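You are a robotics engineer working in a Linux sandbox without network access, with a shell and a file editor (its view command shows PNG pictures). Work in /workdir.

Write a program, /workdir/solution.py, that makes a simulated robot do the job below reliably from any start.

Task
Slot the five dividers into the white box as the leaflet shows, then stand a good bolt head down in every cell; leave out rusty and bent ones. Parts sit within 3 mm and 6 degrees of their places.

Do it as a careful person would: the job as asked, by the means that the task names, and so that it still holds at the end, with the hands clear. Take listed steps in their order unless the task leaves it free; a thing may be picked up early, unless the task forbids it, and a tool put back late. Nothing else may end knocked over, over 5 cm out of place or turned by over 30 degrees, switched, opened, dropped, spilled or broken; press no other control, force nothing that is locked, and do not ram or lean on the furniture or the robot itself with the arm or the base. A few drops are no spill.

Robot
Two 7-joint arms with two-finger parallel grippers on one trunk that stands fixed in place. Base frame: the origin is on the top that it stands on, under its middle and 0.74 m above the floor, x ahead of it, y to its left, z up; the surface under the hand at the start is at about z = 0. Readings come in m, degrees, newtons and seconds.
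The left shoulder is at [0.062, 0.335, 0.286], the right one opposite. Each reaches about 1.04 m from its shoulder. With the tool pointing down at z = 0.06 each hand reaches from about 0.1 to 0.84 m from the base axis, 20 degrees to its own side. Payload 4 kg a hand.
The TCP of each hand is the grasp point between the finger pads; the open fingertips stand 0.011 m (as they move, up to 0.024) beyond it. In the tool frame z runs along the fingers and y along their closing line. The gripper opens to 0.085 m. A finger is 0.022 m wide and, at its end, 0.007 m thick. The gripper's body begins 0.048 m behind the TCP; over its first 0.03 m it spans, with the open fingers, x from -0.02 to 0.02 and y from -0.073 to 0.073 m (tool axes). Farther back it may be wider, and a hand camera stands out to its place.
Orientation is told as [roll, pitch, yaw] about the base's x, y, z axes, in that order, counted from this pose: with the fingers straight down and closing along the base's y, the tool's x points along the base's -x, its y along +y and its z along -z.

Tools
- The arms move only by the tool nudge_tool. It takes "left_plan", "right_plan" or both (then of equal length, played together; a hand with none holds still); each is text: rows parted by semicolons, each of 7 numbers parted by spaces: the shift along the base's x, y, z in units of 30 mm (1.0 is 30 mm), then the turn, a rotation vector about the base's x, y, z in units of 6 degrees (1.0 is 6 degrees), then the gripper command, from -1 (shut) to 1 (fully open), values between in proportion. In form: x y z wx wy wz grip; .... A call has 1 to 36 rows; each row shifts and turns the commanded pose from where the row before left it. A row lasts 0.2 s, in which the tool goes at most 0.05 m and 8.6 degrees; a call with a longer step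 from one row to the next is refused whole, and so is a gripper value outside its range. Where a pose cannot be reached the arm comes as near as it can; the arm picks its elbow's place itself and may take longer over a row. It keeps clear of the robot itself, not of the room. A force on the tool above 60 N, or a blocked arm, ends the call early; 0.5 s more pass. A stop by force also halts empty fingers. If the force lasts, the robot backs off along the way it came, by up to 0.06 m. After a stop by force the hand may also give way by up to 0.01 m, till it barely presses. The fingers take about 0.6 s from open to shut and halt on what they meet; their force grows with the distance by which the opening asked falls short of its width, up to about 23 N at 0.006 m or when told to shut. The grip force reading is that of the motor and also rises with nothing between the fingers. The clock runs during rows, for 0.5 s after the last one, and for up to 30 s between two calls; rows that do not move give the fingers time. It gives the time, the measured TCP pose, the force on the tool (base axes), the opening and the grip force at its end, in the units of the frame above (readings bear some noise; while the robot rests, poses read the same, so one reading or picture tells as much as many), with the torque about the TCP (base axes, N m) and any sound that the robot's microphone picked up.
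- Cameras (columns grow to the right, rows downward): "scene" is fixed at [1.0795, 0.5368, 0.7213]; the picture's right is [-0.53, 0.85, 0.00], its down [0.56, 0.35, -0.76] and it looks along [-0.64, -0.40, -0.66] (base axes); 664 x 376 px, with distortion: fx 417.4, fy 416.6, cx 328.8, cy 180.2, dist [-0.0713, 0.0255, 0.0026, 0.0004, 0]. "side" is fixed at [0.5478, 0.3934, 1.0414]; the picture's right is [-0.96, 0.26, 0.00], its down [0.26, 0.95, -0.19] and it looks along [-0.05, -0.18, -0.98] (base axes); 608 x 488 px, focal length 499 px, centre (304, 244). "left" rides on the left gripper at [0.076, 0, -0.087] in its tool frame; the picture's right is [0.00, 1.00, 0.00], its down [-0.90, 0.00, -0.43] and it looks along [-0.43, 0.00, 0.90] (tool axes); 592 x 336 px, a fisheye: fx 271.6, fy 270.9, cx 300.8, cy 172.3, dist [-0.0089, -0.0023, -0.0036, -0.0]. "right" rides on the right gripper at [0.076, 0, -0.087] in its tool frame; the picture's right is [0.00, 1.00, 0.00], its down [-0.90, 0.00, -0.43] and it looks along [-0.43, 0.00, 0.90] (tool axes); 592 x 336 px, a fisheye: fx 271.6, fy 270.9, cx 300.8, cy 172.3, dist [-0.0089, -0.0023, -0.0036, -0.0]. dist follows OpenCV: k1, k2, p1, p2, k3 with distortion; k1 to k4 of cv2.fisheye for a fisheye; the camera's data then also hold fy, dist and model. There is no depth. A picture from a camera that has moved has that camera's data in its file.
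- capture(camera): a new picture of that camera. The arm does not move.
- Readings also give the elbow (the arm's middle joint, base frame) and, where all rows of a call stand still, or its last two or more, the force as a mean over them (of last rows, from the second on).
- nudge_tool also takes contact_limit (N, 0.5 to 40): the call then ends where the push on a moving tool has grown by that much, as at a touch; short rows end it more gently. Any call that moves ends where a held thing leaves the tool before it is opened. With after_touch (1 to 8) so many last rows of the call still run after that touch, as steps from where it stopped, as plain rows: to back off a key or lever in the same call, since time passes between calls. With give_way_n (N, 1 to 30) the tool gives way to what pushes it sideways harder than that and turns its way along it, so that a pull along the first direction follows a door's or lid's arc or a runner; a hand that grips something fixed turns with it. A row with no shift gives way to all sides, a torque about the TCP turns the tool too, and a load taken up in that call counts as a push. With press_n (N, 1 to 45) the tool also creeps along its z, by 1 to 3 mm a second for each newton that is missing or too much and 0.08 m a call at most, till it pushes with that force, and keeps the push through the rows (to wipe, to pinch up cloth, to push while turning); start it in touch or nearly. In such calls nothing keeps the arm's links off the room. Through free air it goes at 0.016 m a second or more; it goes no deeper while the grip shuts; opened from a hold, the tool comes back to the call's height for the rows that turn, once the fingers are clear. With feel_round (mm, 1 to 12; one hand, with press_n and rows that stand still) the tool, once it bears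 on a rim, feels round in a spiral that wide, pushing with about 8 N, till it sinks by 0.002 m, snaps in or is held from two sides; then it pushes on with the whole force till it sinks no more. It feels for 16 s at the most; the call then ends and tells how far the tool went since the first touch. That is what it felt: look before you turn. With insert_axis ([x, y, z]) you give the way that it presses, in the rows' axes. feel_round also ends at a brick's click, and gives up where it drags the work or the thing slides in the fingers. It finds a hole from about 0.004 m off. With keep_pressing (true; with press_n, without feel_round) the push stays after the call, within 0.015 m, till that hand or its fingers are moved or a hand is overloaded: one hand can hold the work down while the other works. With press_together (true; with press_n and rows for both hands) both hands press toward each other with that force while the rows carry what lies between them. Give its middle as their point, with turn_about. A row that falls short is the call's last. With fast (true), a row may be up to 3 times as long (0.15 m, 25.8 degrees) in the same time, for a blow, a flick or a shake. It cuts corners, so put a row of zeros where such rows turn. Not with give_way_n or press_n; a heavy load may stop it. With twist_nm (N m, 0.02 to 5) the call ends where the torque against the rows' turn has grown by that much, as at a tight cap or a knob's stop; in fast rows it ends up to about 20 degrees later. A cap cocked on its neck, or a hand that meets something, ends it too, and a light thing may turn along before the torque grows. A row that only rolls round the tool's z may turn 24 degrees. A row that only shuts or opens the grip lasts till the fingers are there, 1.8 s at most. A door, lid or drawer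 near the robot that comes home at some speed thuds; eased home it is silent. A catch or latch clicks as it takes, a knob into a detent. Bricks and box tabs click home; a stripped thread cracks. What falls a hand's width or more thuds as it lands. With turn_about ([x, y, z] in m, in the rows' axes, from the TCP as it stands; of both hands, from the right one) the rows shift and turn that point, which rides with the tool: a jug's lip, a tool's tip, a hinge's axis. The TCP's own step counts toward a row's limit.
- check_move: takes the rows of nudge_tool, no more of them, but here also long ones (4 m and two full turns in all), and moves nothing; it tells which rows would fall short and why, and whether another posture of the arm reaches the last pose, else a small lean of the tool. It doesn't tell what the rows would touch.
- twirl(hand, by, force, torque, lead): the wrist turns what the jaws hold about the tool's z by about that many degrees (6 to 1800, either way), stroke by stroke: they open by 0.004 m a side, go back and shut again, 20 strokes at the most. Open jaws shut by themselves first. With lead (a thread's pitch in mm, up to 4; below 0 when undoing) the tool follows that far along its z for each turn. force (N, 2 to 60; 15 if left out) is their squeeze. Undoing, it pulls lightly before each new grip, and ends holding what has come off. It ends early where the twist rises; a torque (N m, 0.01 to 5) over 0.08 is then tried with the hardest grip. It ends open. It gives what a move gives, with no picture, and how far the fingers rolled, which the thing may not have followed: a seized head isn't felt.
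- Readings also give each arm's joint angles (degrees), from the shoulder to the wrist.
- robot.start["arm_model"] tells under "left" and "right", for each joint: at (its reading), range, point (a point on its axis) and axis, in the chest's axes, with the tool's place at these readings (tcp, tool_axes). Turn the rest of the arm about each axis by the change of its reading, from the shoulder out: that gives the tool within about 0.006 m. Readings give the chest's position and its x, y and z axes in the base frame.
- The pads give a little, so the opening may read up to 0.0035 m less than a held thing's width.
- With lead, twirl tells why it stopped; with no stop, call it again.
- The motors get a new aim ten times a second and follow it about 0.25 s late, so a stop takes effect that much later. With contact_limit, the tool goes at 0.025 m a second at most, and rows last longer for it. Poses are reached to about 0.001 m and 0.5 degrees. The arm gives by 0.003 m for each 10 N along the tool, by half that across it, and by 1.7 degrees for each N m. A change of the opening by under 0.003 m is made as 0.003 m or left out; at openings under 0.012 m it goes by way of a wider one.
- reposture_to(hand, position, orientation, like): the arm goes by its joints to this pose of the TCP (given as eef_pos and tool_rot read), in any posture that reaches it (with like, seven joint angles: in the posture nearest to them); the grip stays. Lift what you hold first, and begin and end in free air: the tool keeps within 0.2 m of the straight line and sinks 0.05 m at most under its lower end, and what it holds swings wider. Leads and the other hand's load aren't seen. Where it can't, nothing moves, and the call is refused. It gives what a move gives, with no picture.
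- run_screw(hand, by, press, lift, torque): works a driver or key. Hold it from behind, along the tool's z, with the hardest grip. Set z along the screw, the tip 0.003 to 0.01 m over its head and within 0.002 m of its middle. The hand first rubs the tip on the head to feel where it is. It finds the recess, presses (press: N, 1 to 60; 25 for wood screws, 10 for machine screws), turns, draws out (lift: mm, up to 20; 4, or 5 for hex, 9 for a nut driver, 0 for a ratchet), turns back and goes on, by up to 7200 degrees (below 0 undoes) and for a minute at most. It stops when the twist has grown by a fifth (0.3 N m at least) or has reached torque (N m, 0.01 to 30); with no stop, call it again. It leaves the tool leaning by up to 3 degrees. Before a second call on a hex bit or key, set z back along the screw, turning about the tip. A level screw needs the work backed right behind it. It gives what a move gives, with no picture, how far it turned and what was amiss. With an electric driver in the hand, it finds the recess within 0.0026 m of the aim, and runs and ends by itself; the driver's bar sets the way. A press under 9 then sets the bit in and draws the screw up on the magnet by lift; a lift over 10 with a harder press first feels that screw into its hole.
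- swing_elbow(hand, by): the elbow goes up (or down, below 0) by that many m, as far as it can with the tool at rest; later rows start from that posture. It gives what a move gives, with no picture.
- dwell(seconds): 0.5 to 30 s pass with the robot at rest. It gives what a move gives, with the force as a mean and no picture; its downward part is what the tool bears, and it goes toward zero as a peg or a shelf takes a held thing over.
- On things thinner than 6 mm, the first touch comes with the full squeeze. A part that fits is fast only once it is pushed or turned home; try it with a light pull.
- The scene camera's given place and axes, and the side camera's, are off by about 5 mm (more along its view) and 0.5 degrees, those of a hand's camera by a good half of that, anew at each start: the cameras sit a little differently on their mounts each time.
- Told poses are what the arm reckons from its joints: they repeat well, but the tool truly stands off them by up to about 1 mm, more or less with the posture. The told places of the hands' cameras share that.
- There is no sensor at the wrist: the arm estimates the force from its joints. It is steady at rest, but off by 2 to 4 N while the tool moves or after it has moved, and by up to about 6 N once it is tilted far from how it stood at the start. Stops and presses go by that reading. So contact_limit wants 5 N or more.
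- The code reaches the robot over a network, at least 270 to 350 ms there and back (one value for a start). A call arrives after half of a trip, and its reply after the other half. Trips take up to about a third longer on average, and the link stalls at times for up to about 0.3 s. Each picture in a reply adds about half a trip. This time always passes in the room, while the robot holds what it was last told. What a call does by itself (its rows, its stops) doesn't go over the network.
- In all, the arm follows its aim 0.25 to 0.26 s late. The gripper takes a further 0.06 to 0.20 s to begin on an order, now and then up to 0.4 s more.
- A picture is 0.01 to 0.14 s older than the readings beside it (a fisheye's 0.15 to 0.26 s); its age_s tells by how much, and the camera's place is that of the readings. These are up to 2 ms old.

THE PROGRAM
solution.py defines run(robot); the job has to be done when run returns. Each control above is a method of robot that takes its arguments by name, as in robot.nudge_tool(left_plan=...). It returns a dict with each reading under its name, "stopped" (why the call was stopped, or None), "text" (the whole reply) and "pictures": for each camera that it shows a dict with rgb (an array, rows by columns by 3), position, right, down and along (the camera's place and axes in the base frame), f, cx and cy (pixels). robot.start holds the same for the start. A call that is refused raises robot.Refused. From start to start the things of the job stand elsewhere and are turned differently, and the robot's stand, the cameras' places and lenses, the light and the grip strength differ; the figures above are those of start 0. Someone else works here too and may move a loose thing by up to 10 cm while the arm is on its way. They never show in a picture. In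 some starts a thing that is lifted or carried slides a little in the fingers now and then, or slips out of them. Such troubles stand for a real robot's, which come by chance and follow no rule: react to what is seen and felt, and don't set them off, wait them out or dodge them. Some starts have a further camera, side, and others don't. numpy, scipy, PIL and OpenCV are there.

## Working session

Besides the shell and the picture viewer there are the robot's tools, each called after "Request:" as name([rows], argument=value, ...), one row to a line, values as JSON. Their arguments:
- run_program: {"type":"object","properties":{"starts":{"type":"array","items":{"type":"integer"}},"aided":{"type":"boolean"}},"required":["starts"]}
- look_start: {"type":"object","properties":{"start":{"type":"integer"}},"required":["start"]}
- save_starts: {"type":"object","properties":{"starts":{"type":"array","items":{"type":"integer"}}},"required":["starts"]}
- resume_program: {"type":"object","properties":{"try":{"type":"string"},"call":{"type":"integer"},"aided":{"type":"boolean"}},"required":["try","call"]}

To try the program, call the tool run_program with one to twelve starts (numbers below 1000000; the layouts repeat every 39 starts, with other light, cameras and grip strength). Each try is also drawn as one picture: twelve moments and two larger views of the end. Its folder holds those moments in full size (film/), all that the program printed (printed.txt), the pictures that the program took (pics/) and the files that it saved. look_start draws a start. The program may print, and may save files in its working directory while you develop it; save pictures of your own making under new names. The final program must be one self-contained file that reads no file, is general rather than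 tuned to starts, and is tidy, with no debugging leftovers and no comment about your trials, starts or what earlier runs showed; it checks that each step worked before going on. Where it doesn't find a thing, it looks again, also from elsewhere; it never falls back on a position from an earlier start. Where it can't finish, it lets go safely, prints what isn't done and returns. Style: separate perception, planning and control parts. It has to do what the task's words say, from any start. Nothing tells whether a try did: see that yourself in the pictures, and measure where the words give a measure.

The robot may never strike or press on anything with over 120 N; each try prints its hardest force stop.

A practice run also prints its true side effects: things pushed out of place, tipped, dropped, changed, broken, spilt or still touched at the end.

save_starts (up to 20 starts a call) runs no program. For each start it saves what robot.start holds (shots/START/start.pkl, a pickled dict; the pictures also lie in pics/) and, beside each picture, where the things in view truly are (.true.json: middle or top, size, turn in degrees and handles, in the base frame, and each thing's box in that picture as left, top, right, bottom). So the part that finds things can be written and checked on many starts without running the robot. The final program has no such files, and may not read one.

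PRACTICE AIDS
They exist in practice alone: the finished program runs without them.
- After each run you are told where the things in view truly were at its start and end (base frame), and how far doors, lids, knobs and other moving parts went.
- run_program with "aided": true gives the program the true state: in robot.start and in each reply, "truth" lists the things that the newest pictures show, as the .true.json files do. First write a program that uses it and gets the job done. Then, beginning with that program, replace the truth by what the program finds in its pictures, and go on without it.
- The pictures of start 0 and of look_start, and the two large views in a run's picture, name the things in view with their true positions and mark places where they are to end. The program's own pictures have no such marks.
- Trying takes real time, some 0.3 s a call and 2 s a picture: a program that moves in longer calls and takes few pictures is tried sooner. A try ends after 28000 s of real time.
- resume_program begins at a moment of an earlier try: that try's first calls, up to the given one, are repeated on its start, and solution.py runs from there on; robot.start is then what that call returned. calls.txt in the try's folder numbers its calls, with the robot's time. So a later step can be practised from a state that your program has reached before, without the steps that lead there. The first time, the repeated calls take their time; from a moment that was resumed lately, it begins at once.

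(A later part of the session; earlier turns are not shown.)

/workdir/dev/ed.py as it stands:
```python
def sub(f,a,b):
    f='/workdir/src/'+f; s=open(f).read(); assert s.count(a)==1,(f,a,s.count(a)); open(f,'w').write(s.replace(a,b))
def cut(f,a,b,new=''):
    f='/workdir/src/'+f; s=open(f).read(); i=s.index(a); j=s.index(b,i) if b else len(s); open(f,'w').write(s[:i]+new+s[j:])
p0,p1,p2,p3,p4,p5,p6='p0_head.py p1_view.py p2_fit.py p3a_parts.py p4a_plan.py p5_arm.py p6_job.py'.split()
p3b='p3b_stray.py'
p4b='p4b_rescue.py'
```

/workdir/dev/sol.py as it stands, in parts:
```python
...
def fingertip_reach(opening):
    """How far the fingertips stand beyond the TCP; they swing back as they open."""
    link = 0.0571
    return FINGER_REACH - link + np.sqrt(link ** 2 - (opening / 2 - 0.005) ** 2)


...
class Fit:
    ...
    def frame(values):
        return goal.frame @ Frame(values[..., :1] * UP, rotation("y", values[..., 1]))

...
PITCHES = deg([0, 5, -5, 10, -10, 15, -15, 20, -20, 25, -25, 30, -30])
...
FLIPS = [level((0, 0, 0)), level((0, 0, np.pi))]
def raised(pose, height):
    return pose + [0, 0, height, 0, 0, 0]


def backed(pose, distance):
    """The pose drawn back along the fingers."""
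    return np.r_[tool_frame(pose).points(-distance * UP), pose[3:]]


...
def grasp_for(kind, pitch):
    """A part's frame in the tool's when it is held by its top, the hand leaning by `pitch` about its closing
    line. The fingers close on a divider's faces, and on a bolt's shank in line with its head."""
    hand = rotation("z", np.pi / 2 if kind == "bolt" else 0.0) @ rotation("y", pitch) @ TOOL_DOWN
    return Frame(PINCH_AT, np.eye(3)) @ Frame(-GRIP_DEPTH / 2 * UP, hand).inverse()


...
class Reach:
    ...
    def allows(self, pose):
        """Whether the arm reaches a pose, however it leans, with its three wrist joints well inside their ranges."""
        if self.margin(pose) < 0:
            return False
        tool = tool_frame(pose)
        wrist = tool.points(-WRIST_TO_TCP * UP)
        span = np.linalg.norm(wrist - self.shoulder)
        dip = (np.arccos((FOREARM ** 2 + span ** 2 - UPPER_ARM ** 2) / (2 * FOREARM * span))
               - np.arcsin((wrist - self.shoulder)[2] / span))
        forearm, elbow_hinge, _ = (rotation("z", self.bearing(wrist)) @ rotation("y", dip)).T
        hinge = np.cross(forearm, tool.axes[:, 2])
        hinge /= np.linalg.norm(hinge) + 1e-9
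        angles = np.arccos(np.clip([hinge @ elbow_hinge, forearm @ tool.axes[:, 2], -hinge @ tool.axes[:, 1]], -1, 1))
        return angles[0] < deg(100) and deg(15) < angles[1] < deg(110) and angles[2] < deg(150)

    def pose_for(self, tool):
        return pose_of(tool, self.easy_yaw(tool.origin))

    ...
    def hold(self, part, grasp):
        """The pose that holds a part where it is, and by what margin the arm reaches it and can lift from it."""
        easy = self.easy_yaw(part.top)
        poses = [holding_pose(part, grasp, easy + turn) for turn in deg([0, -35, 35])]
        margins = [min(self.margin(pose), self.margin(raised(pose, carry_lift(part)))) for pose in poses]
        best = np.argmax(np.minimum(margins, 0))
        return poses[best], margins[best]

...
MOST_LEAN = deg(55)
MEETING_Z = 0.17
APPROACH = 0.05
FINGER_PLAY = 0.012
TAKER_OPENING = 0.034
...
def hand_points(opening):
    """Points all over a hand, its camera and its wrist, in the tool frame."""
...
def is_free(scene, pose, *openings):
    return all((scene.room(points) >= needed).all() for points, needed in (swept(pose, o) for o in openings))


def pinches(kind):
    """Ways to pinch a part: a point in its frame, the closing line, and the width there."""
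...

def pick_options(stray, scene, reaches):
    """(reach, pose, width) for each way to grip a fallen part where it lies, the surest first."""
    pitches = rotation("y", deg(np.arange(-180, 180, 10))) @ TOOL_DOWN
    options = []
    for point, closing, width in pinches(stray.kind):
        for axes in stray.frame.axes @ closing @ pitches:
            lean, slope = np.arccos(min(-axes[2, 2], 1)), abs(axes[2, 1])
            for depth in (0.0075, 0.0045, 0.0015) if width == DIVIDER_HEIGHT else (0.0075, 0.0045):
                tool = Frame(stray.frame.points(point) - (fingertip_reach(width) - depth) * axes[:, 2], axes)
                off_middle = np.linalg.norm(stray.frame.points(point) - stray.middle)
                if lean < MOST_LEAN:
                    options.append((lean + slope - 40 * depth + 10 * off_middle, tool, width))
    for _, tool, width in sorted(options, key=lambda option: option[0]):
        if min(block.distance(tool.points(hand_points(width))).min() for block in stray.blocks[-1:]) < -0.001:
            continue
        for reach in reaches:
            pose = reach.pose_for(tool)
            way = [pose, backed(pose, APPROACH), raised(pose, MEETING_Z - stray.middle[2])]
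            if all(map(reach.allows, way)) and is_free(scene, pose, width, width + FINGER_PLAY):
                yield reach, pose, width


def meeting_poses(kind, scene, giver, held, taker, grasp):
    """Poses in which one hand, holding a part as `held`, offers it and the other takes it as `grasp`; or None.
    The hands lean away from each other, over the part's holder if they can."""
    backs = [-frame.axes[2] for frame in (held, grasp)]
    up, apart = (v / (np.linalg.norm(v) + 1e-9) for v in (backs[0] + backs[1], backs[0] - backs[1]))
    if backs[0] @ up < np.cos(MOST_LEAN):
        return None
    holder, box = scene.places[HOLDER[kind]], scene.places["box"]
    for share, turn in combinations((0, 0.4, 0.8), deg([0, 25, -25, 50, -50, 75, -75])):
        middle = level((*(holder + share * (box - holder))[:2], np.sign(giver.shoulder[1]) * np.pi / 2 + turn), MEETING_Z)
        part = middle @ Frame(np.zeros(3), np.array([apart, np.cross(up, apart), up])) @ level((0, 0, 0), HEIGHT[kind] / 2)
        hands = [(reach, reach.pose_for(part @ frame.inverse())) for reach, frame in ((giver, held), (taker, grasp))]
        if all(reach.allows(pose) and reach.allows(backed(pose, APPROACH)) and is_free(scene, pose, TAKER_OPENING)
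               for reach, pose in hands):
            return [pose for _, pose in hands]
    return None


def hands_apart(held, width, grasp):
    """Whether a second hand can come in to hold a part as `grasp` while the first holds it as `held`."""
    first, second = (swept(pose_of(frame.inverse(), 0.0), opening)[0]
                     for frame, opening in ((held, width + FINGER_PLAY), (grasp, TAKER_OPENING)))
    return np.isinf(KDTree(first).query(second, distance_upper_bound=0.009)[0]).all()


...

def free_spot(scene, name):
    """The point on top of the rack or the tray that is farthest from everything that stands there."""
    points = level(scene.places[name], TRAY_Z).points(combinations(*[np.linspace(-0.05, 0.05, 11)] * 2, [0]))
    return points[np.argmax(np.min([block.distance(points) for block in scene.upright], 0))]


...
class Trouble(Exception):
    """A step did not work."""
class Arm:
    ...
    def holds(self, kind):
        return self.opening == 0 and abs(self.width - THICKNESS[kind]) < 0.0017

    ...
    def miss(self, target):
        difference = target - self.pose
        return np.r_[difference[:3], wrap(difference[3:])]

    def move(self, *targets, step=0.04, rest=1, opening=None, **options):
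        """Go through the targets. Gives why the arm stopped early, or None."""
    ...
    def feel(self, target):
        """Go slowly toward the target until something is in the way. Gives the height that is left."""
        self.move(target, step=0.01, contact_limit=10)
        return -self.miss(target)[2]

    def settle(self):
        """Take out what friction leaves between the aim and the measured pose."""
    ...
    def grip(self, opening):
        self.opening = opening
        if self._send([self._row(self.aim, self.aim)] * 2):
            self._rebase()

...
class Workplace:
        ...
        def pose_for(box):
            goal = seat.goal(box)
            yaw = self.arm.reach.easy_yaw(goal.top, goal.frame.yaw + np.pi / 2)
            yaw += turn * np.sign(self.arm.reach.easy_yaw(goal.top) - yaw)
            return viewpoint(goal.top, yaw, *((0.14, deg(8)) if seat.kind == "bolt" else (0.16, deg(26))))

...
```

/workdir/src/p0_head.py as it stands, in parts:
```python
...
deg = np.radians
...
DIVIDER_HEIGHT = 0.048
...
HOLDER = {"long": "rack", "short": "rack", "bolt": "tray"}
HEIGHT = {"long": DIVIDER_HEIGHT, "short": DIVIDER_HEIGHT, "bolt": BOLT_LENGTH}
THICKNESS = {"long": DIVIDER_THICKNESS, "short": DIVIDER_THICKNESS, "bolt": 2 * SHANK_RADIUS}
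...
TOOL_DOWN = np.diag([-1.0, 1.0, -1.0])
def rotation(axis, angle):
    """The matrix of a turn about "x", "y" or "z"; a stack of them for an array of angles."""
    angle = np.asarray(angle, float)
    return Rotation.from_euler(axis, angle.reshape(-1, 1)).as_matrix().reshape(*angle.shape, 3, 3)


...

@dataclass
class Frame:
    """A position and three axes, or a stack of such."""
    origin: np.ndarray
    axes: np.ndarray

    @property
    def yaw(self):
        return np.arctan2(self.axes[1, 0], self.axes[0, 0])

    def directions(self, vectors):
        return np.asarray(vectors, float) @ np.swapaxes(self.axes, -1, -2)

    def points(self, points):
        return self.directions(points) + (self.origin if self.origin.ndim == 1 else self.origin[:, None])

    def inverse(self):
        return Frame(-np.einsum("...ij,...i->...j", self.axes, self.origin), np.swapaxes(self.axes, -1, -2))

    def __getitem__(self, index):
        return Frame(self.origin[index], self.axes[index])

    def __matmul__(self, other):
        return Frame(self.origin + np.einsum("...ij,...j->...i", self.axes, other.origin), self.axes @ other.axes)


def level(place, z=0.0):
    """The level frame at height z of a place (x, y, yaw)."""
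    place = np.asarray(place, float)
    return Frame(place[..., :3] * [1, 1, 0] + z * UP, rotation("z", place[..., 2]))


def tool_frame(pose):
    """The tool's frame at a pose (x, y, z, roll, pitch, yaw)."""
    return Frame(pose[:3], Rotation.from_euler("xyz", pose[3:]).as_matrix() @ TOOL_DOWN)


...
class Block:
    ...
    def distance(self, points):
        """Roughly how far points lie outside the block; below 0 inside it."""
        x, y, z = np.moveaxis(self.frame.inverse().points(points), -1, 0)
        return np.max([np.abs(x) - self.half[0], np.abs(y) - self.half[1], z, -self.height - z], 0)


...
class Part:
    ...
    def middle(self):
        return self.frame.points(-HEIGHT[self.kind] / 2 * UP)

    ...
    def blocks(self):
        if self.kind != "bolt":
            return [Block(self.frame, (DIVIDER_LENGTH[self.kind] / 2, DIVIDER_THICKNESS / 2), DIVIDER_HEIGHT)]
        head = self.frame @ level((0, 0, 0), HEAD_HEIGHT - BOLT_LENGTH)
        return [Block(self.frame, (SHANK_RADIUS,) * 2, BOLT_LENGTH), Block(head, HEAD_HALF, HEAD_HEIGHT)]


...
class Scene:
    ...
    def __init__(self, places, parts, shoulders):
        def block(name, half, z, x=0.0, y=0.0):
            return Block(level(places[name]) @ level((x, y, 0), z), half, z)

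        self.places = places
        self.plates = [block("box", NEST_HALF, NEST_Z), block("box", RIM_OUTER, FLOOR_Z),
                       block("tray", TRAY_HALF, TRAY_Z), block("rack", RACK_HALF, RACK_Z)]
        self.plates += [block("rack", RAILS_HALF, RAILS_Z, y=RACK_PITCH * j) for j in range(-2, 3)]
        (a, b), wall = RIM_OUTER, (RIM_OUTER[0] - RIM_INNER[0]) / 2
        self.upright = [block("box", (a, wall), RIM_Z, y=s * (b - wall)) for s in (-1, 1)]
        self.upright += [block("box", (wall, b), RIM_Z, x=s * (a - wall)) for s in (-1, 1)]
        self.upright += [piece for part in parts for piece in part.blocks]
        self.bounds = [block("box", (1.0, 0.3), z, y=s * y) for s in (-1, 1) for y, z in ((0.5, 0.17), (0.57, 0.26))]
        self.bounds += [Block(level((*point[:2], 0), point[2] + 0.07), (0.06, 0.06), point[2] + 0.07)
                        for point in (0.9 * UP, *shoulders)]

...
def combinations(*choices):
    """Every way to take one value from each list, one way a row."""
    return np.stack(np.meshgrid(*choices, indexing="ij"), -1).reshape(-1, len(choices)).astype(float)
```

```bash
cd /workdir; cat src/p5_arm.py src/p6_job.py; cat dev/dbg.py
```

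```text
# ======================================================================================
# Control: one arm
# ======================================================================================

class Trouble(Exception):
    """A step did not work."""


class Arm:
    """Moves one hand through poses (x, y, z, roll, pitch, yaw) and takes its pictures."""

    def __init__(self, robot, name):
        self.robot, self.name = robot, name
        model = robot.start["arm_model"][name]
        self.reach = Reach(np.add(robot.start["chest position"], model["point"][1]))
        self.sense = np.sign(model["axis"][0][2])
        self.reading = robot.start
        self.aim = self.pose
        self.opening = FULL_OPENING
        self.calibration = None

    @property
    def pose(self):
        return np.r_[self.reading[self.name + "_eef_pos"], deg(self.reading[self.name + "_tool_rot"])]

    @property
    def width(self):
        return self.reading[self.name + "_grip_width"]

    @property
    def holds_something(self):
        return self.opening == 0 and self.width > 0.0012

    def holds(self, kind):
        return self.opening == 0 and abs(self.width - THICKNESS[kind]) < 0.0017

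    def view_of(self, picture):
        return View(picture, self.calibration, tool_frame(self.pose), self.width)

    def look(self):
        return self.view_of(self.robot.capture(camera=self.name)["pictures"][self.name])

    def _row(self, start, end):
        spin = Rotation.from_matrix(tool_frame(end).axes @ tool_frame(start).axes.T).as_rotvec(degrees=True)
        numbers = [*(end[:3] - start[:3]) / 0.03, *spin / 6, 2 * self.opening / FULL_OPENING - 1]
        return " ".join(f"{n:.4f}" for n in numbers)

    def _send(self, rows, **options):
        for first in range(0, len(rows), 36):
            plan = {self.name + "_plan": ";".join(rows[first:first + 36])}
            self.reading = self.robot.nudge_tool(**plan, **options)
            if self.reading["stopped"]:
                break
        return self.reading["stopped"]

    def _rebase(self):
        """Take the measured pose as the one that the next rows start from."""
        self.aim = self.aim - self.miss(self.aim)

    def miss(self, target):
        difference = target - self.pose
        return np.r_[difference[:3], wrap(difference[3:])]

    def move(self, *targets, step=0.04, rest=1, opening=None, **options):
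        """Go through the targets. Gives why the arm stopped early, or None."""
        if opening is not None:
            self.opening = opening
        poses = [self.aim]
        for target in targets:
            poses += glide(poses[-1], np.array(target, float), step)
        poses += [poses[-1]] * rest
        stopped = self._send([self._row(a, b) for a, b in zip(poses, poses[1:])], **options)
        self.aim = poses[-1]
        miss = self.miss(self.aim)
        if stopped or np.linalg.norm(miss[:3]) > 0.004 or np.abs(miss[3:]).max() > deg(2):
            self.aim = min(poses, key=lambda pose: np.linalg.norm(self.miss(pose) * [1, 1, 1, 0.1, 0.1, 0.1]))
            self._rebase()
        return stopped

    def go(self, *targets, **options):
        """A move through free air, which nothing should stop."""
        stopped = self.move(*targets, **options)
        if stopped:
            raise Trouble(stopped)

    def feel(self, target):
        """Go slowly toward the target until something is in the way. Gives the height that is left."""
        self.move(target, step=0.01, contact_limit=10)
        return -self.miss(target)[2]

    def settle(self):
        """Take out what friction leaves between the aim and the measured pose."""
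        for _ in range(3):
            miss = self.miss(self.aim)
            if np.linalg.norm(miss[:2]) < 0.0006 and np.abs(miss[3:]).max() < deg(0.45):
                return
            stopped = self._send([self._row(self.aim - 0.7 * miss, self.aim), self._row(self.aim, self.aim)])
            if stopped:
                self._rebase()
                raise Trouble(stopped)

    def grip(self, opening):
        self.opening = opening
        if self._send([self._row(self.aim, self.aim)] * 2):
            self._rebase()

    def rise(self, z):
        """Straight up to the height z, if the hand is lower."""
        if self.aim[2] < z:
            self.move(raised(self.aim, z - self.aim[2]), step=0.02, rest=0)

    def park(self):
        self.move(self.reach.nearest(raised(self.aim, HIGH_Z - self.aim[2])), self.reach.rest())

    def unfold(self):
        """Go to the resting pose with the elbow up and the wrist in the middle of its range."""
        self.rise(HIGH_Z)
        rest = self.reach.rest()
        like = [self.sense * np.degrees(self.reach.bearing(rest)), 10, 0, 85, 0, 85, 0]
        self.reading = self.robot.reposture_to(hand=self.name, position=rest[:3].tolist(),
                                               orientation=np.degrees(wrap(rest[3:])).tolist(), like=like)
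        self.aim = rest
        self._rebase()


# ======================================================================================
# Control: looking round the workplace
# ======================================================================================

WORKTOP = ((0.5, 0.0), (0.4, 0.45))
FITS = {"box": fit_box, "rack": fit_rack, "tray": fit_tray}
LEAST_SHARE = {"box": 0.6, "rack": 0.4, "tray": 0.28}
SURVEY_HEIGHT = {"box": 0.2, "rack": 0.19, "tray": 0.25}
CLEAR_Z = 0.135


class Workplace:
    """Knows where the box, the rack and the tray stand. One arm at a time works over them."""

    def __init__(self, robot):
        self.robot = robot
        self.arms = [Arm(robot, name) for name in ("left", "right")]
        self.arm = None
        self.places = {}
        self.measured = set()

    def middle(self, name):
        return np.r_[self.places[name][:2], RIM_Z]

    def get_ready(self):
        pictures = self.robot.start["pictures"]
        views = [View(pictures["scene"])] + [arm.view_of(pictures[arm.name]) for arm in self.arms]
        for name in ("box", "tray", "rack"):
            self.places[name] = find_roughly(name, views, *WORKTOP, 0.003, list(self.places.values()))[0]
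        for arm in self.arms:
            arm.unfold()

    def use(self, arm):
        if arm is not self.arm:
            if self.arm:
                self.arm.park()
            self.arm, box = arm, self.middle("box")
            arm.go(arm.reach.nearest(np.r_[box[:2], HIGH_Z, 0, 0, arm.reach.easy_yaw(box)]), rest=0)
        if arm.calibration is None:
            self.calibrate()

    def look_from(self, pose):
        opening = 0.0 if self.arm.holds_something else FULL_OPENING
        self.arm.go(self.arm.reach.nearest(pose), rest=2, opening=opening)
        return self.arm.look()

    def viewpoints(self, arm, point, yaw, height):
        """Two viewpoints, a quarter turn apart."""
        yaws = [arm.reach.easy_yaw(point, yaw + turn) for turn in (0, np.pi / 2)]
        return [viewpoint(point, y, height, deg(18)) for y in sorted(yaws, key=lambda y: abs(y - arm.aim[5]))]

    def look_round(self, point, yaw, height):
        return [self.look_from(pose) for pose in self.viewpoints(self.arm, point, yaw, height)]

    def search(self, name):
        """Look for a thing all over the worktop again, with the fixed camera and from high above."""
        print(f"Looking again for the {name}.")
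        last = self.places[name]
        views = self.look_round(self.middle(name), last[2], 0.4)
        views.append(View(self.robot.capture(camera="scene")["pictures"]["scene"]))
        place = find_roughly(name, views, *WORKTOP, 0.003, [self.places[n] for n in self.measured - {name}])[0]
        self.places[name] = np.r_[place[:2], last[2] + wrap(place[2] - last[2], np.pi)]

    def accept(self, name, fit):
        if fit.weakest < LEAST_SHARE[name]:
            return False
        self.places[name] = fit.values[:3]
        self.measured.add(name)
        return True

    def calibrate(self):
        for _ in range(3):
            box = self.middle("box")
            views = [self.look_from(viewpoint(box, self.arm.reach.easy_yaw(box) + deg(turn), height))
                     for turn, height in ((-110, 0.18), (-40, 0.25), (40, 0.16), (110, 0.2))]
            fit, calibration = calibrate_camera(views, self.places["box"])
            if self.accept("box", fit):
                self.arm.calibration = calibration
                return
            self.search("box")
        raise Trouble("the box is not to be found")

    def measure(self, name):
        """Find a thing's exact place, wherever it has gone. Gives the views that show it."""
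        for _ in range(3):
            views = self.look_round(self.middle(name), self.places[name][2], SURVEY_HEIGHT[name])
            if self.accept(name, FITS[name](views, self.places[name])):
                return views
            self.search(name)
        raise Trouble(f"the {name} is not to be found")

    def look_at_box(self, pose_for):
        """A picture from `pose_for(box)` that shows the box where it is thought to be."""
        for _ in range(3):
            self.arm.go(self.arm.reach.nearest(pose_for(self.places["box"])), rest=2)
            view = self.arm.look()
            if self.accept("box", fit_box([view], self.places["box"], (6, 3, 2))):
                return view
            self.measure("box")
        raise Trouble("the box does not stay where it is")

    def survey(self, holder):
        """The dividers in the rack, or the good bolts in the tray."""
        def shortfall(arm):
            poses = self.viewpoints(arm, self.middle(holder), self.places[holder][2], SURVEY_HEIGHT[holder])
            return max(0, *(-arm.reach.margin(pose) for pose in poses)) + 0.015 * (arm is not self.arm)

        self.use(min(self.arms, key=shortfall))
        views = self.measure(holder)
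        if holder == "rack":
            return find_racked_dividers(views, self.places["rack"])
        bolts = []
        for bolt in pocket_places(self.places["tray"]):
            if len(views_of_tip(views, bolt)) < 2:
                views += self.look_round(bolt.top, bolt.frame.yaw + np.pi / 4, 0.2)
            seen = views_of_tip(views, bolt)
            if seen and is_good_bolt(seen, bolt):
                bolts.append(bolt)
        return bolts

    def inspect(self, seat):
        """The part that is in a seat, or None if it shows neither from the one side nor from the other."""
        def pose_for(box):
            goal = seat.goal(box)
            yaw = self.arm.reach.easy_yaw(goal.top, goal.frame.yaw + np.pi / 2)
            yaw += turn * np.sign(self.arm.reach.easy_yaw(goal.top) - yaw)
            return viewpoint(goal.top, yaw, *((0.14, deg(8)) if seat.kind == "bolt" else (0.16, deg(26))))

        find = find_seated_bolt if seat.kind == "bolt" else find_seated_divider
        for turn in (0.0, np.pi / 2 if seat.kind == "bolt" else np.pi / 6):
            part = find(self.look_at_box(pose_for), seat.goal(self.places["box"]))
            if part:
                return part
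        return None


# ======================================================================================
# Control: the job
# ======================================================================================

GRIP_OPENING = {"long": 0.025, "short": 0.025, "bolt": 0.03}
RELEASE_OPENING = {"long": 0.014, "short": 0.014, "bolt": 0.022}
WELL_SEATED = (0.0022, deg(4))
LONGEST_SLIDE = 0.013
MOST_FAILURES = 6


class Job:
    """`filled` are the seats seen to be right; `doubtful` ones have to be looked at before anything else."""

    def __init__(self, robot):
        self.work = Workplace(robot)
        self.stock = {}
        self.filled = set()
        self.doubtful = []
        self.taken_at = None

    @property
    def arm(self):
        return self.work.arm

    def goal(self, seat):
        return seat.goal(self.work.places["box"])

    def do(self):
        self.work.get_ready()
        for kind in ("long", "short", "bolt"):
            self.fill_all([seat for seat in DIVIDER_SEATS + BOLT_SEATS if seat.kind == kind])

    def fill_all(self, seats):
        failures = 0
        while empty := [seat for seat in seats if seat not in self.filled]:
            try:
                if self.doubtful:
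                    self.check(self.doubtful[0])
                    self.doubtful.pop(0)
                else:
                    self.fill_next(empty)
            except Trouble as trouble:
                print("Trouble:", trouble)
                failures += 1
                if failures == MOST_FAILURES:
                    raise
                self.stock.clear()
                self.let_go()
            if any(seat in self.filled for seat in empty):
                failures = 0

    def parts(self, kind):
        holder = HOLDER[kind]
        if not any(part.kind == kind for part in self.stock.get(holder, [])):
            self.stock[holder] = self.work.survey(holder)
        return [part for part in self.stock[holder] if part.kind == kind]

    def plan(self, parts, seats):
        goals = {self.goal(seat): seat for seat in seats}
        reaches = [arm.reach for arm in self.work.arms]
        reach, part, goal, grasp = plan_transfer(reaches, self.arm.reach, parts, list(goals))
        self.work.use(self.work.arms[reaches.index(reach)])
        return part, goals[goal], grasp

    def fill_next(self, seats):
        kind = seats[0].kind
        parts = self.parts(kind)
        if not parts:
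            self.work.dev_stray(kind)
            raise SystemError(f"no part is left for the {seats[0]}")
        part, seat, grasp = self.plan(parts, seats)
        self.stock[HOLDER[kind]].remove(part)
        self.take(self.approach(part, grasp), grasp)
        self.doubtful.append(seat)
        self.put(seat, grasp)

    def check(self, seat):
        """Look at a seat, and set its part again while that sits badly."""
        self.filled.discard(seat)
        for _ in range(4):
            part = self.work.inspect(seat)
            if part is None:
                return
            if np.less_equal(misfit(part, self.goal(seat)), WELL_SEATED).all():
                self.filled.add(seat)
                return
            print(f"The {seat} sits badly; setting it again.")
            grasp = self.arm.reach.best_grasp(part)[0]
            self.arm.go(raised(self.arm.reach.hold(part, grasp)[0], 0.04), opening=RELEASE_OPENING[seat.kind])
            self.take(part, grasp)
            self.put(seat, grasp)
        raise Trouble(f"the {seat} does not stay in its place")

    def approach(self, part, grasp):
        """Hover over a part in its holder and see where exactly it is."""
        pose = self.arm.reach.hold(part, grasp)[0]
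        self.arm.go(raised(pose, 0.04 if part.kind == "bolt" else 0.075), rest=2, opening=GRIP_OPENING[part.kind])
        view = self.arm.look()
        if part.kind == "bolt":
            found = find_pocketed_bolt(view, part, self.stock["tray"])
        else:
            found = find_racked_divider(view, part)
        if not found:
            raise Trouble(f"a part is no longer where it was in the {HOLDER[part.kind]}")
        return found

    def take(self, part, grasp):
        pose = holding_pose(part, grasp, self.arm.aim[5])
        self.arm.go(raised(pose, 0.02))
        self.arm.settle()
        if self.arm.feel(pose) > 0.003:
            raise Trouble("the fingers met something on their way down")
        self.arm.grip(0)
        if not self.arm.holds(part.kind):
            self.arm.grip(RELEASE_OPENING[part.kind])
            raise Trouble("the fingers did not close on the part")
        self.taken_at = part, pose
        self.arm.go(raised(pose, 0.02), raised(pose, carry_lift(part)), step=0.02, rest=0)

    def put(self, seat, grasp):
        def hover(box):
            return raised(self.arm.reach.hold(seat.goal(box), grasp)[0], carry_lift(seat.goal(box)))

        for _ in range(2):
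            view = self.work.look_at_box(hover)
            held = grasp @ level((0, 0, find_twist(view, grasp))) if seat.kind == "bolt" else grasp
            pose = holding_pose(self.goal(seat), held, self.arm.aim[5])
            if self.lower(seat.kind, pose) < LONGEST_SLIDE:
                self.arm.grip(RELEASE_OPENING[seat.kind])
                self.arm.rise(CLEAR_Z)
                return
            print(f"The {seat} caught on its way in.")
            self.arm.rise(hover(self.work.places["box"])[2])
        raise Trouble(f"the {seat} does not go in")

    def lower(self, kind, pose):
        """Bring the held part straight down until it stands on something. Gives the height that is left."""
        self.arm.go(raised(pose, HEIGHT[kind] + 0.009), step=0.02)
        self.arm.settle()
        left = self.arm.feel(raised(pose, -0.001))
        if not self.arm.holds(kind):
            raise Trouble("the part has left the fingers")
        return left

    def let_go(self):
        """Set down what the hand still holds where it was taken from, and lift the hand clear."""
        if self.taken_at and self.arm.holds(self.taken_at[0].kind):
            part, pose = self.taken_at
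            above = raised(pose, carry_lift(part))
            self.arm.rise(above[2])
            self.arm.move(above)
            self.arm.feel(raised(pose, -0.001))
            self.arm.grip(RELEASE_OPENING[part.kind])
        self.arm.rise(CLEAR_Z)

    def finish(self):
        if self.arm:
            self.let_go()
            self.arm.park()
        for seat in DIVIDER_SEATS + BOLT_SEATS:
            if seat not in self.filled:
                print("Not done:", seat)
        if len(self.filled) == len(DIVIDER_SEATS + BOLT_SEATS):
            print("All five dividers and twelve bolts are in place.")


def run(robot):
    job = Job(robot)
    try:
        job.do()
    except (Trouble, robot.Refused, SystemError) as trouble:
        print("Giving up:", trouble)
    job.finish()


# ---- development only
import pickle as _pickle, time as _time, traceback as _tb
_LOG = open('log.txt', 'w'); _EV = []; _T = {}
np.set_printoptions(suppress=True, linewidth=220, precision=2)
_MM = np.array([1e3, 1e3, 1e3, 57.3, 57.3, 57.3])
def _n(): return len(_T['tap'].log) - 1
def _say(*a): print(f'[{_n()}]', *[round(x, 4) if isinstance(x, float) else x for x in a], file=_LOG, flush=True)
_print = print
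def print(*a, **k):
    if k: _print(*a, **k)
    else: _say('PRINT', *a)
class _Tap:
    def __init__(s, robot):
        s._r = robot; s.start = robot.start; s.log = [('start', {}, robot.start)]
    def __getattr__(s, n):
        f = getattr(s._r, n)
        if not callable(f) or n == 'Refused': return f
        def call(**k):
            out = f(**k); s.log.append((n, k, out))
            if out.get('stopped') or (n == 'nudge_tool' and 'left the tool' in out['text']):
                h = 'left' if 'left_plan' in k else 'right'
                _say('STOP', str(out['stopped'])[:70], np.round(out[h + '_eef_pos'], 4).tolist(), out[h + '_wrist_force'], out[h + '_grip_width'], 't', out['clock'])
            snd = [x for x in out if 'sound' in x and out[x]]
            if snd: _say('SOUND', [out[x] for x in snd])
            return out
        return call
def _rel(a, b):
    if a is None: return None
    r = b.frame.inverse() @ a.frame; r = r @ level((0, 0, wrap(r.yaw, np.pi) - r.yaw))
    return np.r_[r.origin, Rotation.from_matrix(r.axes).as_rotvec()] * _MM
def _plain(x):
    if isinstance(x, View): return ('view', x._call, x._mount)
    if isinstance(x, Part): return ('part', x.kind, x.frame.origin, x.frame.axes)
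    if isinstance(x, Frame): return ('frame', x.origin, x.axes)
    if isinstance(x, Calibration): return np.r_[x.mount, x.gains]
    if isinstance(x, Fit): return ('fit', x.values, x.shares, x.counts)
    if isinstance(x, (list, tuple)): return [_plain(y) for y in x]
    return x
_vi = View.__init__
def _view_init(s, picture, cal=None, *a, **k):
    _vi(s, picture, cal, *a, **k); s._call = _n(); s._mount = cal and np.r_[cal.mount, cal.gains]
View.__init__ = _view_init
def _watch(name, show):
    f = globals()[name]
    def g(*a, **k):
        out = f(*a, **k); _EV.append((name, _n(), _plain(a), _plain(out))); _say(' ', name, *show(out, *a)); return out
    globals()[name] = g
_watch('find_twist', lambda o, *a: [round(o * 57.3, 1)])
_watch('find_pocketed_bolt', lambda o, v, b, *a: [_rel(o, b)])
_watch('find_racked_divider', lambda o, v, b: [_rel(o, b)])
_watch('find_seated_bolt', lambda o, v, b: [_rel(o, b)])
_watch('find_seated_divider', lambda o, v, b: [_rel(o, b)])
_watch('find_racked_dividers', lambda o, *a: [[p.kind for p in o]])
_watch('find_roughly', lambda o, n, *a: [n, o[0].round(4).tolist(), o[1]])
_watch('calibrate_camera', lambda o, *a: [o[0].values[3:] * _MM, o[0].shares, np.array(o[1].gains)])
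def _method(cls, name, show, before=False):
    f = getattr(cls, name)
    def g(s, *a, **k):
        if before: _say(name, *show(s, None, *a))
        out = f(s, *a, **k)
        if not before: _say(' ', name, *show(s, out, *a))
        return out
    setattr(cls, name, g)
_method(Workplace, 'accept', lambda s, o, n, fit: [n, o, fit.values[:3].round(4).tolist(), fit.shares, fit.counts])
_method(Workplace, 'survey', lambda s, o, n: [n, s.arm.name, len(o)])
_method(Arm, 'feel', lambda s, o, t: [s.miss(t) * _MM, s.reading[s.name + '_wrist_force'], s.width])
_method(Job, 'plan', lambda s, o, *a: ['======', s.arm.name, o[1], 'pitch', round(np.degrees(np.arccos(min(1, -o[2].axes[2, 2])))), o[0].top.round(3).tolist()])
def _dev_stray(s, kind):
    for name in (HOLDER[kind], 'box'):
        for turn in (0, np.pi / 4):
            s.look_round(s.middle(name), s.places[name][2] + turn, 0.22)
    _say('STRAY', kind, {k: v.round(4).tolist() for k, v in s.places.items()})
Workplace.dev_stray = _dev_stray
_run = run
def run(robot):
    tap = _T['tap'] = _Tap(robot)
    try:
        _run(tap)
    except Exception:
        _say(_tb.format_exc()); raise
    finally:
        _pickle.dump(tap.log, open('log.pkl', 'wb')); _pickle.dump(_EV, open('ev.pkl', 'wb'))
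```

```bash
cd /workdir; cp -r src dev/src_old4; cd dev; cat > e1.py <<'EOF'
from ed import *
sub(p4,"angles[2] < deg(150)","angles[2] < deg(165)")
sub(p0,"""        self.bounds = [block("box", (1.0, 0.3), z, y=s * y) for s in (-1, 1) for y, z in ((0.5, 0.17), (0.57, 0.26))]
""","""        self.bounds = [block("box", (1.0, 0.3), z, y=side * (gap + 0.3)) for side in (-1, 1)
                       for gap, z in ((0.2, 0.1), (0.25, 0.17), (0.3, 0.26))]
""")
cut(p4b,"def pick_options","def meeting_poses",'''def can_pick(reach, pose, width, stray, scene):
    """Whether an arm gets to a fallen part at this pose, and can lift it from there."""
    way = [pose, backed(pose, APPROACH), raised(pose, MEETING_Z - stray.middle[2])]
    return (-tool_frame(pose).axes[2, 2] > np.cos(MOST_LEAN) and all(map(reach.allows, way))
            and is_free(scene, pose, width, width + FINGER_PLAY))


def pick_options(stray, scene, reaches):
    """(reach, pose, width) for each way to grip a fallen part where it lies, the surest first."""
    pitches = rotation("y", deg(np.arange(-180, 180, 10))) @ TOOL_DOWN
    options = []
    for point, closing, width in pinches(stray.kind):
        point = stray.frame.points(point)
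        for axes in stray.frame.axes @ closing @ pitches:
            lean, slope = np.arccos(min(-axes[2, 2], 1)), abs(axes[2, 1])
            for depth in (0.0075, 0.0045, 0.0015) if width == DIVIDER_HEIGHT else (0.0075, 0.0045):
                if lean < MOST_LEAN:
                    cost = lean + slope - 40 * depth + 10 * np.linalg.norm(point - stray.middle)
                    options.append((cost, Frame(point - (fingertip_reach(width) - depth) * axes[:, 2], axes), width))
    for _, tool, width in sorted(options, key=lambda option: option[0]):
        if stray.blocks[-1].distance(tool.points(hand_points(width))).min() > -0.001:
            yield from ((reach, reach.pose_for(tool), width) for reach in reaches
                        if can_pick(reach, reach.pose_for(tool), width, stray, scene))


''')
cut(p4b,"    holder, box = scene.places[HOLDER","def hands_apart",'''    holder, box = scene.places[HOLDER[kind]], scene.places["box"]
    offered = Frame(np.zeros(3), np.array([apart, np.cross(up, apart), up])) @ level((0, 0, 0), HEIGHT[kind] / 2)
    for share, turn in combinations((0, 0.4, 0.8), deg([0, 25, -25, 50, -50, 75, -75])):
        x, y, _ = holder + share * (box - holder)
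        part = level((x, y, np.sign(giver.shoulder[1]) * np.pi / 2 + turn), MEETING_Z) @ offered
        hands = [(reach, reach.pose_for(part @ frame.inverse())) for reach, frame in ((giver, held), (taker, grasp))]
        if all(reach.allows(pose) and reach.allows(backed(pose, APPROACH)) and is_free(scene, pose, TAKER_OPENING)
               for reach, pose in hands):
            return [pose for _, pose in hands]
    return None


''')
cut(p4b,"@dataclass\nclass Rescue","def free_spot",'''@dataclass
class Rescue:
    """One arm grips a fallen part at `pick`, where it is `width` wide. The part ends up held as `grasp`: at once,
    or in the other hand after the two have met at the `meeting` poses. Without a grasp it can only be lifted."""
    reach: Reach
    pick: np.ndarray
    width: float
    grasp: Frame = None
    meeting: list = None


def plan_rescue(stray, scene, reaches, goal):
    """The best Rescue for a fallen part that belongs at `goal`, or None if no hand gets to it."""
    shifts = [0.0] if stray.kind == "bolt" else [0.0, 0.018, -0.018]
    grasps = [grasp_for(stray.kind, pitch) @ level((shift, 0, 0)) for shift in shifts for pitch in PITCHES]
    fitting = {reach: [grasp @ flip for grasp in grasps if reach.hold(goal, grasp)[1] >= 0 for flip in FLIPS]
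               for reach in reaches}
    for reach in reaches:
        for grasp in fitting[reach]:
            pick = reach.pose_for(stray.frame @ grasp.inverse())
            if can_pick(reach, pick, THICKNESS[stray.kind], stray, scene):
                return Rescue(reach, pick, THICKNESS[stray.kind], grasp)
    lift_only = None
    for giver, pick, width in islice(pick_options(stray, scene, reaches), 60):
        lift_only = lift_only or Rescue(giver, pick, width)
        held, taker = tool_frame(pick).inverse() @ stray.frame, reaches[giver is reaches[0]]
        for grasp in fitting[taker]:
            meeting = hands_apart(held, width, grasp) and meeting_poses(stray.kind, scene, giver, held, taker, grasp)
            if meeting:
                return Rescue(giver, pick, width, grasp, meeting)
    return lift_only


''')
# ---- arm
sub(p5,'''    def holds(self, kind):
        return self.opening == 0 and abs(self.width - THICKNESS[kind]) < 0.0017
''','''    def holds(self, width):
        return self.opening == 0 and abs(self.width - width) < 0.0016 + 0.04 * width
''')
sub(p5,'''        """Go slowly toward the target until something is in the way. Gives the height that is left."""
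        self.move(target, step=0.01, contact_limit=10)
        return -self.miss(target)[2]
''','''        """Go slowly toward the target until something is in the way. Gives the distance that is left."""
        way = (target - self.aim)[:3]
        self.move(target, step=0.01, contact_limit=10)
        return self.miss(target)[:3] @ way / np.linalg.norm(way)
''')
sub(p5,'''    def rise(self, z):''','''    def pinch(self, pose, width):
        """From close by, feel the way to the pose and shut the fingers on something this wide."""
        opening = self.opening
        self.settle()
        if self.feel(pose) > 0.003:
            raise Trouble("the fingers met something on their way to the part")
        self.grip(0)
        if not self.holds(width):
            self.grip(opening)
            raise Trouble("the fingers did not close on the part")

    def rise(self, z):''')
EOF
python3 e1.py; sed -n 1,200p t38.py; cat logs.py
```

```text
from ev import *
import time
R=[S.Reach(np.array([0.062,s*0.335,0.286])) for s in (1,-1)]
A={'box':[0.5257,0.1689,0.0],'tray':[0.28,0.17,0],'rack':[0.7424,0.164,0.03]}
B={'box':[0.52,0.025,1.57],'tray':[0.52,0.27,1.57],'rack':[0.52,-0.17,1.55]}
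C={'box':[0.4697,0.0756,1.5747],'tray':[0.4703,0.3203,1.5743],'rack':[0.4467,-0.1338,1.4304]}
rng=np.random.default_rng(1); Rot=S.Rotation
def part(kind,mid,axes): return S.Part(kind,S.Frame(np.array(mid),axes)@S.level((0,0,0),S.HEIGHT[kind]/2))
for name,P in zip('ABC',(A,B,C)):
    P={k:np.array(v) for k,v in P.items()}
    for trial in range(8):
        yaw=rng.uniform(0,2*np.pi)
        if trial<5:
            parts=[s.goal(P['box']) for s in S.DIVIDER_SEATS+S.BOLT_SEATS[1:]]+[S.pocket_places(P['tray'])[i] for i in (4,6,11)]
            sc=S.Scene(P,parts,[r.shoulder for r in R]); goal=S.BOLT_SEATS[0].goal(P['box'])
            while True:
                m=S.level(P['tray']).points([rng.uniform(-.16,.16),rng.uniform(-.12,.12),0]); m[2]=0.029 if sc.room(m+[0,0,.015])<0 else 0.006
                st=part('bolt',m,S.rotation('z',yaw)@S.rotation('x',np.pi/2))
                if sc.room(st.frame.points(S.stencil('bolt')[0]-[0,0,.034])).min()>0: break
        else:
            parts=[s.goal(P['box']) for s in S.DIVIDER_SEATS[:4]]; sc=S.Scene(P,parts,[r.shoulder for r in R]); goal=S.DIVIDER_SEATS[4].goal(P['box'])
            st=part('short',S.level(P['rack']).points([0,rng.uniform(-.05,.05),0.027]),S.rotation('z',P['rack'][2]+rng.normal()*0.3+np.pi*rng.integers(2))@S.rotation('x',np.pi/2))
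        t=time.time(); r=S.plan_rescue(st,sc,R,goal); M=np.array([1e3]*3+[57.3]*3)
        print(name,st.kind,(st.middle*1e3).round(),'%.1fs'%(time.time()-t),None if r is None else (R.index(r.giver),(r.pick*M).round(),r.meeting and (np.array(r.meeting)*M).round().tolist()))
import pickle,numpy as np,cv2,glob
import sol as S
from cam import save
def load(run):
    return pickle.load(open(glob.glob(f'/workdir/runs/{run}/log.pkl')[0],'rb'))
def shots(log):
    """list of (call index, camera, picture, pose6, width)"""
    out=[];last={'left':log[0][2],'right':log[0][2]}
    for i,(n,k,r) in enumerate(log):
        if n=='capture':
            c=k['camera']
            if c in last:
                q=last[c]; out.append((i,c,r['pictures'][c],np.r_[q[c+'_eef_pos'],np.radians(q[c+'_tool_rot'])],q[c+'_grip_width']))
            else: out.append((i,c,r['pictures'][c],None,None))
        elif 'left_eef_pos' in r: last={'left':r,'right':r}
    return out
def cal(m):
    return None if m is None else S.Calibration(tuple(m[:6]),tuple(m[6:]) if len(m)>6 else (1,1,1))
def view(sh,mount=None):
    i,c,p,pose,w=sh
    return S.View(p) if pose is None else S.View(p,cal(mount),S.tool_frame(pose),w)
def draw(v,shape=None,sc=2,clear=None,crop=None):
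    im=v.rgb.copy(); cl=v.clear if clear is None else clear
    im[~cl]=im[~cl]*0.6+np.array([0,0,90])
    im=cv2.resize(im.clip(0,255).astype(np.uint8),None,fx=sc,fy=sc,interpolation=cv2.INTER_CUBIC)
    for e,u in shape or []:
        px,ac,sight,found=S.trace_edges(v,e,u,2.0,clear); p=v.project(e.points)
        hit=found&(np.abs(((p-px)*ac).sum(1))<1)
        for q,s,h in zip(p,sight,hit):
            if s: cv2.circle(im,tuple(np.round(((q+.5)*sc-.5)*4).astype(int)),4,(0,255,0) if h else (255,0,0),-1,shift=2)
    if crop is not None:
        c=((v.project(np.array(crop[0]))+.5)*sc).astype(int); h=crop[1]*sc
        im=cv2.copyMakeBorder(im,h,h,h,h,0)[max(0,c[1]):c[1]+2*h,max(0,c[0]):c[0]+2*h]
    return im
def survey(run):
    sh=shots(load(run)); out=[]; 
    def cal(part):
        vs=[view(s) for s in part]; c=np.mean([v.hand[0][:2] for v in vs],0)
        b,q=S.find_roughly('box',vs[:2],c,(0.06,0.06),0.003)
        return S.calibrate_mount(vs,b).values
    x=cal(sh[1:5]); d={'box':x[:3],'high':view(sh[0],x[3:]),'rack':[view(s,x[3:]) for s in sh[5:7]]}
    if len(sh)>12: x=cal(sh[8:12])
    d['tray']=[view(s,x[3:]) for s in sh[-5:-3]]; d['bolt']=[view(s,x[3:]) for s in sh[-3:]]
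    return d

def calls(run,tag):
    import re
    return [int(re.search(r'call (\d+)',l).group(1)) for l in open(f'/workdir/runs/{run}/log.txt') if l.startswith(tag)]
def mounts(run,L=None):
    """calibrated mounts per arm from the first four pictures of each"""
    sh=shots(L or load(run)); out={}
    for l in open(f'/workdir/runs/{run}/log.txt'):
        if ' cal [' in l:
            c=l.split()[0]; x=np.array(l.split('[')[1].split(']')[0].split(),float)
            out[c]=S.calibrate_mount([view(s) for s in sh if s[1]==c][:4],x[:3]).values
    return out
def dots(im,v,pts,sc,col=(0,255,0)):
    for q in v.project(pts): cv2.circle(im,tuple(np.round(((q+.5)*sc-.5)*4).astype(int)),4,col,-1,shift=2)
def big(v,sc): return cv2.resize(v.rgb.clip(0,255).astype(np.uint8),None,fx=sc,fy=sc,interpolation=cv2.INTER_CUBIC)
```

```bash
cd /workdir; grep -n "def pinch\|def can_pick\|def holds\|deg(165)\|gap + 0.3" src/*; diff -q src/p6_job.py dev/src_old4/p6_job.py
```

```text
src/p0_head.py:199:        self.bounds = [block("box", (1.0, 0.3), z, y=side * (gap + 0.3)) for side in (-1, 1)
src/p4a_plan.py:92:        return angles[0] < deg(100) and deg(15) < angles[1] < deg(110) and angles[2] < deg(165)
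src/p4b_rescue.py:35:def pinches(kind):
src/p4b_rescue.py:47:def can_pick(reach, pose, width, stray, scene):
src/p5_arm.py:31:    def holds_something(self):
src/p5_arm.py:34:    def holds(self, width):
src/p5_arm.py:108:    def pinch(self, pose, width):
```

```bash
cd /workdir; ls runs | tr '\n' ' '; echo; grep "PRINT" runs/009_*/log.txt runs/008_*/log.txt | grep -v "All five" | cut -c1-170 | head -60; grep "accept tray" runs/009_*/log.txt | cut -c1-150 | awk '{print $1,$5,$9,$10,$11,$12}' | head -50
```

```text
003_start0 004_start0 005_start0 005_start1 005_start10 005_start11 005_start34 006_start0 007_start1 007_start10 007_start11 007_start2 007_start3 007_start4 008_start0 008_start1 008_start10 008_start11 008_start12 008_start13 008_start2 008_start5 008_start6 008_start7 008_start8 008_start9 009_start12 009_start14 009_start15 009_start16 009_start17 009_start18 009_start19 009_start2 009_start20 009_start21 009_start5 009_start9 
runs/009_start12/log.txt:[238] PRINT Trouble: stopped in row 3 (left hand): the held thing left the tool; the commanded pose is now the measured one
runs/009_start12/log.txt:[263] PRINT Trouble: stopped in row 8 (right hand): the held thing left the tool; the commanded pose is now the measured one
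runs/009_start12/log.txt:[323] PRINT Giving up: no part is left for the bolt at (-50, -33) mm from the box's middle
runs/009_start12/log.txt:[324] PRINT Not done: bolt at (-50, -33) mm from the box's middle
runs/009_start12/log.txt:[324] PRINT Not done: bolt at (-50, +0) mm from the box's middle
runs/009_start16/log.txt:[107] PRINT Looking again for the tray.
runs/009_start16/log.txt:[116] PRINT Looking again for the tray.
runs/009_start17/log.txt:[165] PRINT Trouble: stopped in row 4 (left hand): the held thing left the tool; the commanded pose is now the measured one
runs/009_start17/log.txt:[271] PRINT The bolt at (-16, -33) mm from the box's middle sits badly; setting it again.
runs/009_start18/log.txt:[17] PRINT Looking again for the rack.
runs/009_start18/log.txt:[66] PRINT Trouble: stopped in row 5 (left hand): the held thing left the tool; the commanded pose is now the measured one
runs/009_start18/log.txt:[105] PRINT Trouble: stopped in row 4 (left hand): the held thing left the tool; the commanded pose is now the measured one
runs/009_start18/log.txt:[128] PRINT Looking again for the tray.
runs/009_start2/log.txt:[85] PRINT Trouble: stopped in row 1 (left hand): the held thing left the tool; the commanded pose is now the measured one
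runs/009_start2/log.txt:[109] PRINT Giving up: no part is left for the short divider at (+33, +0) mm from the box's middle
runs/009_start2/log.txt:[110] PRINT Not done: short divider at (+33, +0) mm from the box's middle
runs/009_start2/log.txt:[110] PRINT Not done: bolt at (-50, -33) mm from the box's middle
runs/009_start2/log.txt:[110] PRINT Not done: bolt at (-50, +0) mm from the box's middle
runs/009_start2/log.txt:[110] PRINT Not done: bolt at (-50, +33) mm from the box's middle
runs/009_start2/log.txt:[110] PRINT Not done: bolt at (-16, -33) mm from the box's middle
runs/009_start2/log.txt:[110] PRINT Not done: bolt at (-16, +0) mm from the box's middle
runs/009_start2/log.txt:[110] PRINT Not done: bolt at (-16, +33) mm from the box's middle
runs/009_start2/log.txt:[110] PRINT Not done: bolt at (+16, -33) mm from the box's middle
runs/009_start2/log.txt:[110] PRINT Not done: bolt at (+16, +0) mm from the box's middle
runs/009_start2/log.txt:[110] PRINT Not done: bolt at (+16, +33) mm from the box's middle
runs/009_start2/log.txt:[110] PRINT Not done: bolt at (+50, -33) mm from the box's middle
runs/009_start2/log.txt:[110] PRINT Not done: bolt at (+50, +0) mm from the box's middle
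runs/009_start2/log.txt:[110] PRINT Not done: bolt at (+50, +33) mm from the box's middle
runs/009_start21/log.txt:[166] PRINT Trouble: stopped in row 4 (left hand): the held thing left the tool; the commanded pose is now the measured one
runs/009_start21/log.txt:[237] PRINT Trouble: stopped in row 6 (left hand): the held thing left the tool; the commanded pose is now the measured one
runs/009_start21/log.txt:[305] PRINT Giving up: no part is left for the bolt at (-50, +33) mm from the box's middle
runs/009_start21/log.txt:[306] PRINT Not done: bolt at (-50, +33) mm from the box's middle
runs/009_start5/log.txt:[73] PRINT Trouble: stopped in row 4 (left hand): the held thing left the tool; the commanded pose is now the measured one
runs/009_start5/log.txt:[181] PRINT Trouble: stopped in row 4 (left hand): the held thing left the tool; the commanded pose is now the measured one
runs/009_start5/log.txt:[298] PRINT Trouble: stopped in row 9 (right hand): the held thing left the tool; the commanded pose is now the measured one
runs/009_start5/log.txt:[344] PRINT Giving up: no part is left for the bolt at (-50, -33) mm from the box's middle
runs/009_start5/log.txt:[345] PRINT Not done: bolt at (-50, -33) mm from the box's middle
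runs/009_start9/log.txt:[90] PRINT Trouble: stopped in row 4 (left hand): the held thing left the tool; the commanded pose is now the measured one
runs/008_start0/log.txt:[116] PRINT The bolt at (+50, +33) mm from the box's middle sits badly; setting it again.
runs/008_start0/log.txt:[129] PRINT The bolt at (+50, +33) mm from the box's middle sits badly; setting it again.
runs/008_start0/log.txt:[146] PRINT The bolt at (+50, +33) mm from the box's middle sits badly; setting it again.
runs/008_start0/log.txt:[157] PRINT The bolt at (+50, +33) mm from the box's middle caught on its way in; trying again.
runs/008_start0/log.txt:[167] PRINT The bolt at (+50, +33) mm from the box's middle sits badly; setting it again.
runs/008_start0/log.txt:[168] PRINT Trouble: the bolt at (+50, +33) mm from the box's middle does not stay in its place
runs/008_start0/log.txt:[187] PRINT Trouble: the bolt at (+50, +33) mm from the box's middle is not in its seat
runs/008_start0/log.txt:[204] PRINT The bolt at (+50, +33) mm from the box's middle caught on its way in; trying again.
runs/008_start0/log.txt:[209] PRINT The bolt at (+50, +33) mm from the box's middle caught on its way in; trying again.
runs/008_start0/log.txt:[217] PRINT The bolt at (+50, +33) mm from the box's middle caught on its way in; trying again.
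runs/008_start0/log.txt:[223] PRINT The bolt at (+50, +33) mm from the box's middle caught on its way in; trying again.
runs/008_start0/log.txt:[224] PRINT Trouble: the bolt at (+50, +33) mm from the box's middle does not go in
runs/008_start0/log.txt:[247] PRINT The bolt at (+50, +33) mm from the box's middle caught on its way in; trying again.
runs/008_start0/log.txt:[253] PRINT The bolt at (+50, +33) mm from the box's middle caught on its way in; trying again.
runs/008_start0/log.txt:[263] PRINT The bolt at (+50, +33) mm from the box's middle sits badly; setting it again.
runs/008_start0/log.txt:[267] PRINT Trouble: the fingers met something on their way down
runs/008_start0/log.txt:[284] PRINT The bolt at (+50, +33) mm from the box's middle caught on its way in; trying again.
runs/008_start0/log.txt:[289] PRINT The bolt at (+50, +33) mm from the box's middle caught on its way in; trying again.
runs/008_start0/log.txt:[301] PRINT Trouble: the bolt at (+50, +33) mm from the box's middle is not in its seat
runs/008_start0/log.txt:[316] PRINT The bolt at (+50, +33) mm from the box's middle caught on its way in; trying again.
runs/008_start0/log.txt:[322] PRINT The bolt at (+50, +33) mm from the box's middle caught on its way in; trying again.
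runs/008_start0/log.txt:[330] PRINT The bolt at (+50, +33) mm from the box's middle caught on its way in; trying again.
runs/009_start12/log.txt:[99] [0.2809, 0.82 0.81] [152 100
runs/009_start12/log.txt:[246] [0.2808, 0.75 0.93] [152 100
runs/009_start12/log.txt:[271] [0.2804, 0.84 0.91] [152 100
runs/009_start12/log.txt:[307] [0.2804, 0.88 0.94] [152 100
runs/009_start14/log.txt:[108] [0.5192, 0.8 0.78] [152 100
runs/009_start15/log.txt:[98] [0.2804, 0.67 0.77] [152 100
runs/009_start16/log.txt:[107] [0.5203, 0.65 0.69] [152 100
runs/009_start16/log.txt:[116] [0.5203, 0.56 0.71] [152 100
runs/009_start16/log.txt:[125] [0.5202, 0.64 0.71] [152 100
runs/009_start17/log.txt:[98] [0.2802, 0.76 0.79] [152 100
runs/009_start17/log.txt:[169] [0.2802, 0.79 0.84] [152 100
runs/009_start18/log.txt:[128] [0.2803, 0.65 0.74] [152 100
runs/009_start18/log.txt:[137] [0.2803, 0.63 0.74] [152 100
runs/009_start19/log.txt:[99] [0.4698, 0.75 0.74] [152 100
runs/009_start20/log.txt:[94] [0.2795, 0.77 0.8 ] [152
runs/009_start21/log.txt:[100] [0.4703, 0.7 0.78] [152 100
runs/009_start21/log.txt:[170] [0.4702, 0.83 0.83] [152 100
runs/009_start21/log.txt:[241] [0.4705, 0.82 0.89] [152 100
runs/009_start21/log.txt:[289] [0.4703, 0.81 0.94] [152 100
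runs/009_start5/log.txt:[114] [0.28, 0.76 0.81] [152 100
runs/009_start5/log.txt:[185] [0.2798, 0.79 0.84] [152 100
runs/009_start5/log.txt:[306] [0.2801, 0.88 0.94] [152 100
runs/009_start5/log.txt:[328] [0.2799, 0.67 0.96] [152 100
runs/009_start9/log.txt:[113] [0.2803, 0.68 0.74] [152 100
```

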